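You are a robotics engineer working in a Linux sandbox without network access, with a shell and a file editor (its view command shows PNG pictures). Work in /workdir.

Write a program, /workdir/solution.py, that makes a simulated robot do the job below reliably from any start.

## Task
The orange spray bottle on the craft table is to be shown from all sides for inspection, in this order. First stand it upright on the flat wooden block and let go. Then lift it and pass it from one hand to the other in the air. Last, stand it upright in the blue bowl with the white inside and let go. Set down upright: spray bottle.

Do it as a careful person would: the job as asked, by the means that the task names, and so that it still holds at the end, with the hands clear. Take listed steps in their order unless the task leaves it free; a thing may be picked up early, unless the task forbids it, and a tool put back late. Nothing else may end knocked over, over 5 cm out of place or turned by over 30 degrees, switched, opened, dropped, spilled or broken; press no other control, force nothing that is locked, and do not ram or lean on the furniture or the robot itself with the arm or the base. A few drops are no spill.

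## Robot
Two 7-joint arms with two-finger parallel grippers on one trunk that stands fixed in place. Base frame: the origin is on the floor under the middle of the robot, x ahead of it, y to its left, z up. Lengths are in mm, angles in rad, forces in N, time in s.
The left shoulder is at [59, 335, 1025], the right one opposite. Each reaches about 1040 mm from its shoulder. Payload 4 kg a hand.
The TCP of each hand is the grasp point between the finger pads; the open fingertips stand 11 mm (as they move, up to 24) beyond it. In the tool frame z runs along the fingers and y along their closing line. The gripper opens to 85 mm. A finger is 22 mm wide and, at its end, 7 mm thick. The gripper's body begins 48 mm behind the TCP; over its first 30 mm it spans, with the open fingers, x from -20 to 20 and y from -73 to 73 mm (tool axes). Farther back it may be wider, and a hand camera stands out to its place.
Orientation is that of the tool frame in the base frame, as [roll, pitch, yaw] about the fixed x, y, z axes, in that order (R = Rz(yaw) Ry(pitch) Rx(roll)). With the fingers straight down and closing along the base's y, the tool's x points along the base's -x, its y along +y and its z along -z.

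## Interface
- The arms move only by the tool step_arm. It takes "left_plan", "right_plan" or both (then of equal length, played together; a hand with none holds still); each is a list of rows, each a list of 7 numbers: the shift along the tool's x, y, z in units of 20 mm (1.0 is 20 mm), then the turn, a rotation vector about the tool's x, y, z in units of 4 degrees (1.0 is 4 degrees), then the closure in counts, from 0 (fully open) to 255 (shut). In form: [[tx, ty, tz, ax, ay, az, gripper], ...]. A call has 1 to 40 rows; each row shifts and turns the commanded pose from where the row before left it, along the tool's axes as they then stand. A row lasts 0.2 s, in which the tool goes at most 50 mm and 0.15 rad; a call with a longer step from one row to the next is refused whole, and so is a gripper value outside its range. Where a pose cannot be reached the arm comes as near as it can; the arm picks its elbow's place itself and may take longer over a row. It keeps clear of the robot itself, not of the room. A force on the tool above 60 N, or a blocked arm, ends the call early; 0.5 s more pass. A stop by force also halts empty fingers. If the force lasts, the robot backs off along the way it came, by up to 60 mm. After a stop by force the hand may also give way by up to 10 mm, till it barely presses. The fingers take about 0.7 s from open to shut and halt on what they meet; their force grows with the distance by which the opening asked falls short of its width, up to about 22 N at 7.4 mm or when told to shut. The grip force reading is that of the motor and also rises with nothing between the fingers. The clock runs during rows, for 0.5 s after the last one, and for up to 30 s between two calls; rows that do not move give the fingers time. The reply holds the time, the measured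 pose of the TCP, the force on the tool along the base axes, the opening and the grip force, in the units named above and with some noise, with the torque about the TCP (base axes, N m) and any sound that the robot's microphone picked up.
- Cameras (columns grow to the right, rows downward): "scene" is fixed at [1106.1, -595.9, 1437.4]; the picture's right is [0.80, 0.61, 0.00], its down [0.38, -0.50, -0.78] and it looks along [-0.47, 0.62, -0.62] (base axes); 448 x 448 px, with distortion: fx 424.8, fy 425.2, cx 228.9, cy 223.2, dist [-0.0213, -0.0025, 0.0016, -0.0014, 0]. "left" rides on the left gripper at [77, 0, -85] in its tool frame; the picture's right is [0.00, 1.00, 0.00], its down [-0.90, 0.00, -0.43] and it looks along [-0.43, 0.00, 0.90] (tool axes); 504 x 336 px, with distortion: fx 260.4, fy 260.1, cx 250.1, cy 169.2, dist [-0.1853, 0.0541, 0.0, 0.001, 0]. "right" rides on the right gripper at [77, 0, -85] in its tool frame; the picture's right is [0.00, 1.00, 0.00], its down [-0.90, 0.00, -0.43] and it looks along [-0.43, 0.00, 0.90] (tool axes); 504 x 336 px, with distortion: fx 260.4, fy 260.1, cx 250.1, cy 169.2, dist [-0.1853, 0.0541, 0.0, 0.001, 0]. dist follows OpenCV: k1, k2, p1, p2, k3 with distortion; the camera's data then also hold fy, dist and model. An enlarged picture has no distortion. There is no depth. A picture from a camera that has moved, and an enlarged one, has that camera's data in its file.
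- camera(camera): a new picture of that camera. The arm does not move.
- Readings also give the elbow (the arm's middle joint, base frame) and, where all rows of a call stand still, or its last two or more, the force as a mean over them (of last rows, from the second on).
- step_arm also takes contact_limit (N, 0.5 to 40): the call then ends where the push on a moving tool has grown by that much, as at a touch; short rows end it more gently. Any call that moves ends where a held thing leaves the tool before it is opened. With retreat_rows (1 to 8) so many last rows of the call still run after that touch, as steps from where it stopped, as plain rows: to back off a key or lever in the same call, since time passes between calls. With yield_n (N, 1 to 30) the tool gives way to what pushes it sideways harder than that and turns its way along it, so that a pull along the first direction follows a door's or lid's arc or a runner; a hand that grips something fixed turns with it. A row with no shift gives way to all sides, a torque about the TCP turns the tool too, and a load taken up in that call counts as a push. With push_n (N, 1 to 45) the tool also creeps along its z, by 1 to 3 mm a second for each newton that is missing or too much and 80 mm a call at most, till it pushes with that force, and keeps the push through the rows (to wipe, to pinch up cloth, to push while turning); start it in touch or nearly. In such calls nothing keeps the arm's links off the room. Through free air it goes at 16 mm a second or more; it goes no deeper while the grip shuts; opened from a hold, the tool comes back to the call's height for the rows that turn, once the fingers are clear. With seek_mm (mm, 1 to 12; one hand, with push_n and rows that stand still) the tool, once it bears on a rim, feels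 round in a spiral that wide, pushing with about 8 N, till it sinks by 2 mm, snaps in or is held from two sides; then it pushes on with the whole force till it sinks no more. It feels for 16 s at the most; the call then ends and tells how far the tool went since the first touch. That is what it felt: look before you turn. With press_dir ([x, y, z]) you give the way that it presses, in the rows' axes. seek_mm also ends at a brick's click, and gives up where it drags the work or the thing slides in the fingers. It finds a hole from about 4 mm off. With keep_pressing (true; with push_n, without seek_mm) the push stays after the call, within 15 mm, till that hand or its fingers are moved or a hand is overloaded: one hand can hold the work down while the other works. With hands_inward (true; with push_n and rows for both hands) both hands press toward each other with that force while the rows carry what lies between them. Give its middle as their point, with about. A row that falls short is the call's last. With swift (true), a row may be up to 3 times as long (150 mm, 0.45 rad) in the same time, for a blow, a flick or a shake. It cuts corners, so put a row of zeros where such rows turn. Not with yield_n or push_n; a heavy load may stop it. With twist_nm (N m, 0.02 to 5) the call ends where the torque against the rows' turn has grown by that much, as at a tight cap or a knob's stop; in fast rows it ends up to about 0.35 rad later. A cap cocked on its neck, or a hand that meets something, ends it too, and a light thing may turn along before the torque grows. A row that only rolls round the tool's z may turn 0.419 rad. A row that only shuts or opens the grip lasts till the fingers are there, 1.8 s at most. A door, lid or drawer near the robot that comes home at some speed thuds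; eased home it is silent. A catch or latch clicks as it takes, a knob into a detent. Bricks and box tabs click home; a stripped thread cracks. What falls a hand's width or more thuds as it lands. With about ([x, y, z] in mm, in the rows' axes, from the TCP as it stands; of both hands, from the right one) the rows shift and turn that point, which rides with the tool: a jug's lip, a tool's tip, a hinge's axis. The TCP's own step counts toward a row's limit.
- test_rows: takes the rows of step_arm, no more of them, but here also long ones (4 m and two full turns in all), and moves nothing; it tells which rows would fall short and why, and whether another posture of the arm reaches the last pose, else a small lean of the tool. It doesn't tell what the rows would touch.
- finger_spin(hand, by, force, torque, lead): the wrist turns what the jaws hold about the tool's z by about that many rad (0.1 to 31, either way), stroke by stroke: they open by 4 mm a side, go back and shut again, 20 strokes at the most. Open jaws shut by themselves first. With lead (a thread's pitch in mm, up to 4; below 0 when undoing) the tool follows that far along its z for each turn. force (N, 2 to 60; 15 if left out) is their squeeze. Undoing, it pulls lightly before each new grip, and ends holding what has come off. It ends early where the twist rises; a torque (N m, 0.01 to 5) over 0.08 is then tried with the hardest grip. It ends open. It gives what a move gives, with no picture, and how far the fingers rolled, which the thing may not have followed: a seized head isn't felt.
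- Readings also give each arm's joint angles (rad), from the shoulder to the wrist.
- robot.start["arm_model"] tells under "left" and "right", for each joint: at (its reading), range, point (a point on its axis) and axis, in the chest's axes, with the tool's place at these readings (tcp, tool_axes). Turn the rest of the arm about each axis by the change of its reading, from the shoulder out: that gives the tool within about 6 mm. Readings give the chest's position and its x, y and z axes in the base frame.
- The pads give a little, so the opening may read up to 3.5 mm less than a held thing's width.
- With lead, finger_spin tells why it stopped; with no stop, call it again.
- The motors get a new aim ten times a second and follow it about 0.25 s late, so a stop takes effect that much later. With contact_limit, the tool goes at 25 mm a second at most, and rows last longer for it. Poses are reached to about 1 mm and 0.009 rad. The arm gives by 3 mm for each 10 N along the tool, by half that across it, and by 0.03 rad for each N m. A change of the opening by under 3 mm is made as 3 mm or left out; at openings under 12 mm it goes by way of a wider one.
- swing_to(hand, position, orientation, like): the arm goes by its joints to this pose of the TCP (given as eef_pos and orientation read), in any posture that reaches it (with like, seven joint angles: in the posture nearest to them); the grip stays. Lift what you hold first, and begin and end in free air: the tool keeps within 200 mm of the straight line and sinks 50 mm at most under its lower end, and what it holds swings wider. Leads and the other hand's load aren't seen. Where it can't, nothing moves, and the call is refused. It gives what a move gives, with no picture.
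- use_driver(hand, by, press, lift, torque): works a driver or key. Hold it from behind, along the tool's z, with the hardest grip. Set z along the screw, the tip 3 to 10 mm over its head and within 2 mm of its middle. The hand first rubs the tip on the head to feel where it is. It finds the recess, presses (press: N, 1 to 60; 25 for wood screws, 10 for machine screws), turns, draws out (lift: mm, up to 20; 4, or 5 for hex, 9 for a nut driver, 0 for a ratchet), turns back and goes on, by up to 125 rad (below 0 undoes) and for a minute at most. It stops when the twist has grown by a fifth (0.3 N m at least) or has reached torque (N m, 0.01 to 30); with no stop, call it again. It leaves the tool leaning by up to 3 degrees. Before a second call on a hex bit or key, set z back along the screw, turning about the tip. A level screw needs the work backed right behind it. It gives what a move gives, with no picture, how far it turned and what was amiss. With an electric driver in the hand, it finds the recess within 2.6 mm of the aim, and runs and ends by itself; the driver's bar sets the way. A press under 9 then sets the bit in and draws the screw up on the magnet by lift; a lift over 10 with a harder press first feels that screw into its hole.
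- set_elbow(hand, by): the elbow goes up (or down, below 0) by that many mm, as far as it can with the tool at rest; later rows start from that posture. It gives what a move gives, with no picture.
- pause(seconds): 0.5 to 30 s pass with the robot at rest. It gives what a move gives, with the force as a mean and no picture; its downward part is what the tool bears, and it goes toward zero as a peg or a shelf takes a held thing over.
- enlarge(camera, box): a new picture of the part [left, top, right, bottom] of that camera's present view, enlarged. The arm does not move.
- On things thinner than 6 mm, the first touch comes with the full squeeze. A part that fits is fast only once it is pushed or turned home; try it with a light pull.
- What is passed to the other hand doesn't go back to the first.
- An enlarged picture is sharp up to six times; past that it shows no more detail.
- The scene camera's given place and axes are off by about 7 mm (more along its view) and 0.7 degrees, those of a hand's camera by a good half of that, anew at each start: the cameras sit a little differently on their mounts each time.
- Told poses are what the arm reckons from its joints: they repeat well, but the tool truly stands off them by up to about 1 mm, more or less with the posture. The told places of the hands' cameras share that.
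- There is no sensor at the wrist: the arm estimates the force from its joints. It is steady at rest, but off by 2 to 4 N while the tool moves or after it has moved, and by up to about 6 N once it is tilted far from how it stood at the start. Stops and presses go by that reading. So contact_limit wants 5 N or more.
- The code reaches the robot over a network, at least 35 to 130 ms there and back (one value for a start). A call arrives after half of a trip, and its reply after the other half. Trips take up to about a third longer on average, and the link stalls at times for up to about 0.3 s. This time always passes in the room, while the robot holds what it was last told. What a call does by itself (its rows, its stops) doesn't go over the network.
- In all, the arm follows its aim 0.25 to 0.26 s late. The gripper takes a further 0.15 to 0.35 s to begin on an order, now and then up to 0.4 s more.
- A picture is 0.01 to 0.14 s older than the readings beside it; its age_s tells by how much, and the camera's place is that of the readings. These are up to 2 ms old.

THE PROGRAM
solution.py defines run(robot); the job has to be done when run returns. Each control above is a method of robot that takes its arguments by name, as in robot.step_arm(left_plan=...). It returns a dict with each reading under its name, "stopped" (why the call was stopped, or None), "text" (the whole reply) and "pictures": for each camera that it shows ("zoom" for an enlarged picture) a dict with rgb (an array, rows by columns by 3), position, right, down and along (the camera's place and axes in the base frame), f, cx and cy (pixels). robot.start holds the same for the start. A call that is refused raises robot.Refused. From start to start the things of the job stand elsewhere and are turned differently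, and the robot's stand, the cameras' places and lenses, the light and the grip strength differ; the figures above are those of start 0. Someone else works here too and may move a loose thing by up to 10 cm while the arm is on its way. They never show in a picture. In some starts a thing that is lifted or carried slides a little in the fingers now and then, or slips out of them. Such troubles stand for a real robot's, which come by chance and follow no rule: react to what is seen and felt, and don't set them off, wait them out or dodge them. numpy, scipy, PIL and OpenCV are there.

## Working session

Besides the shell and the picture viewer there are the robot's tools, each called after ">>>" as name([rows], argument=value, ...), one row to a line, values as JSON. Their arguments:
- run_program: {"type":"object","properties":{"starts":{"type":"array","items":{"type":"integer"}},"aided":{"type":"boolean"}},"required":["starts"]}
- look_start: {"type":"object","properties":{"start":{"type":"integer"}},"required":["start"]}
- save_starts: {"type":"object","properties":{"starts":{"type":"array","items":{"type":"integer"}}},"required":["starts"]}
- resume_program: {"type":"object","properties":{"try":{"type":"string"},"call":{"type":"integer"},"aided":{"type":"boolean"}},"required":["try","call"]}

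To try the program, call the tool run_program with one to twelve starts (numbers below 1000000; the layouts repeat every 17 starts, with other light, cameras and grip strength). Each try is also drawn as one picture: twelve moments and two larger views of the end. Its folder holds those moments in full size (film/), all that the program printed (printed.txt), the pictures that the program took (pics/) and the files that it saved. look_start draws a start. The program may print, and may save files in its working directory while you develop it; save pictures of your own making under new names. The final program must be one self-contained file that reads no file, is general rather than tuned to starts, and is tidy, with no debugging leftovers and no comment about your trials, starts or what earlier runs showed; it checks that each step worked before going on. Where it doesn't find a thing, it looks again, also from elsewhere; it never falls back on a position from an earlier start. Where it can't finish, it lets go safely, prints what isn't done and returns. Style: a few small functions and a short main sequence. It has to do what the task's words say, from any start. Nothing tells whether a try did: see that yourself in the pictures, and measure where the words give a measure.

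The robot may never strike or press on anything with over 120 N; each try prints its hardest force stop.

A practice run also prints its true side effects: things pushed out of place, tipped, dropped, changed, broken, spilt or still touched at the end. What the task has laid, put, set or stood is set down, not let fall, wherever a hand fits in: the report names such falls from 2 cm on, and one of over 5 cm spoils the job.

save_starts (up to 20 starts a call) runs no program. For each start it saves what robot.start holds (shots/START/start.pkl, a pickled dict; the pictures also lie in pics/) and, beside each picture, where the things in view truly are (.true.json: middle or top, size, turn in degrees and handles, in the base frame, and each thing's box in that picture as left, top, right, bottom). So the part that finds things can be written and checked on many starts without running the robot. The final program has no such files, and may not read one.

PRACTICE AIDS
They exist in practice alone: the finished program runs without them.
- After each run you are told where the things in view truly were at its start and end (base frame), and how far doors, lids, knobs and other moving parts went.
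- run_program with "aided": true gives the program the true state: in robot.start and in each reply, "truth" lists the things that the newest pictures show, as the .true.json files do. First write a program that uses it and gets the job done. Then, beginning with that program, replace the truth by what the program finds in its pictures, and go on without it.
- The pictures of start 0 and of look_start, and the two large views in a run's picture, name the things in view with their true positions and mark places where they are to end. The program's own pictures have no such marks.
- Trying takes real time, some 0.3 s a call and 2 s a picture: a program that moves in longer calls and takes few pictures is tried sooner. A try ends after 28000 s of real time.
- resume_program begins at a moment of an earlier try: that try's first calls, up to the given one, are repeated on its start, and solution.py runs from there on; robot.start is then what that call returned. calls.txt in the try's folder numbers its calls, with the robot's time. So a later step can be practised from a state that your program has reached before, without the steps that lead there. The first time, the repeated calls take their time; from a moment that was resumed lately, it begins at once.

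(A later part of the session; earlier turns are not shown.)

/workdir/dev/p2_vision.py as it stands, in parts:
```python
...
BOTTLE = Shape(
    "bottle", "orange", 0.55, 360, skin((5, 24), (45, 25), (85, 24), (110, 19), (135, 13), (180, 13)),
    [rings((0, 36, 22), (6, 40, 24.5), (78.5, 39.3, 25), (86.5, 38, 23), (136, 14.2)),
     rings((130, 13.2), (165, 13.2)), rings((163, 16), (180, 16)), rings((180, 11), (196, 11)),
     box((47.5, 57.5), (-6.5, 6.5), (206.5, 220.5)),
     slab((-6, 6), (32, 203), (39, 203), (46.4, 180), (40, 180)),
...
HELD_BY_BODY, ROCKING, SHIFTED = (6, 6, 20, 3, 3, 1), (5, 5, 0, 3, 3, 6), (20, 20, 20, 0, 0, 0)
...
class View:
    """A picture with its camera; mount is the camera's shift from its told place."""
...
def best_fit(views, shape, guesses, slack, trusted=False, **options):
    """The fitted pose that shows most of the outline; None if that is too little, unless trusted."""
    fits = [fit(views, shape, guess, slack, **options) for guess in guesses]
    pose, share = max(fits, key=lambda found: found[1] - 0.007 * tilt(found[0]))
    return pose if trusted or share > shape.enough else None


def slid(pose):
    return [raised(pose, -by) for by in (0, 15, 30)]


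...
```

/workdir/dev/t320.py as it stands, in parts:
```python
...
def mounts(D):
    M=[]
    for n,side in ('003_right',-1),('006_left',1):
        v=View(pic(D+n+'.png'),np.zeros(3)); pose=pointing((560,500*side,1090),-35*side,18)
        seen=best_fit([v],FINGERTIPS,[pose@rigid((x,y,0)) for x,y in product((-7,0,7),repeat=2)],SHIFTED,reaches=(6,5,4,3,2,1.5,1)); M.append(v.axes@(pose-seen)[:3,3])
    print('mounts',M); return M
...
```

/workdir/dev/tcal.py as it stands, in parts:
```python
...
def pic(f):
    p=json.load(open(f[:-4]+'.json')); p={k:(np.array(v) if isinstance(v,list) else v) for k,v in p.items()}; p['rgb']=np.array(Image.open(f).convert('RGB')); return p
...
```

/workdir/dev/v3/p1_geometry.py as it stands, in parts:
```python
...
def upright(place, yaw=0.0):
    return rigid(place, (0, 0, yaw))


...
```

View /tmp/sheet.png

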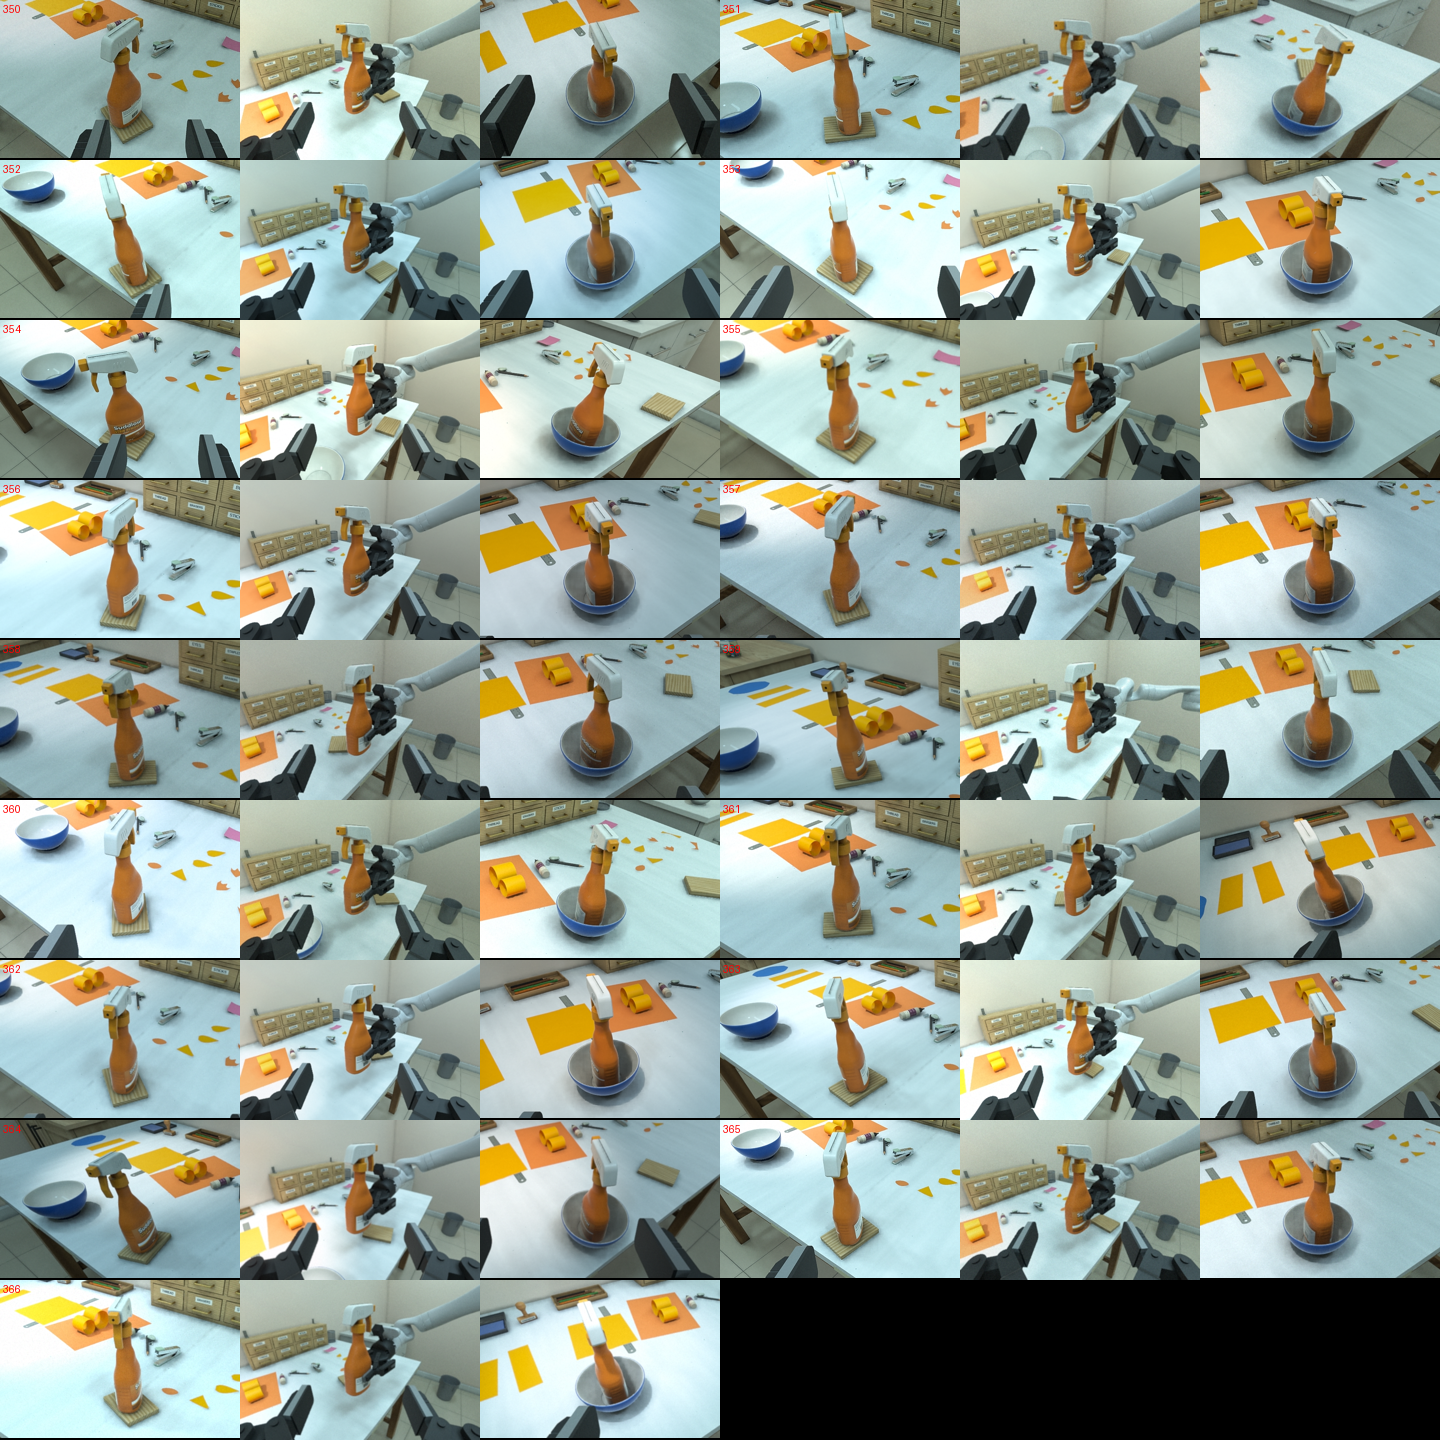

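```bash
cd /workdir; for d in runs/04[45]_*; do k=$(awk '{printf "%s", ($4=="camera")?"c":($4=="enlarge")?"e":"."}' $d/calls.txt | tr -s '.'); echo -n "${d: -3}:$(grep -o '\.ec' <<<$k | wc -l) "; done; echo
python - <<'E'
import sys; sys.path.insert(0,'/workdir/dev')
from t320 import *
for n,y in (350,-40),(359,-40),(352,-40):
    D='/workdir/runs/044_start%d/pics/'%n; M=mounts(D)
    fs=[f for f in sorted(glob.glob(D+'*.png')) if '/000_' not in f]; v=View(pic(fs[20]),M[1])
    p=best_fit([v],BOTTLE,[g for yaw in (88,-92) for g in slid(upright((740,y,794),yaw))],HELD_BY_BODY); print(n,'low by %.0f'%(794-p[2,3]))
E
```

```text
350:2 351:1 352:1 353:1 354:2 355:1 356:1 357:3 358:1 359:1 360:2 361:2 362:1 363:1 364:2 365:1 366:1 
mounts [array([-1.4, -1.9, -1.9]), array([3. , 0.3, 2.2])]
350 low by 28
mounts [array([ 0.2, -0.7,  2.3]), array([-1.7,  3.9,  0.1])]
359 low by 24
mounts [array([-1.1,  0. ,  3.2]), array([ 2.7, -0.2,  0.9])]
352 low by -2
```

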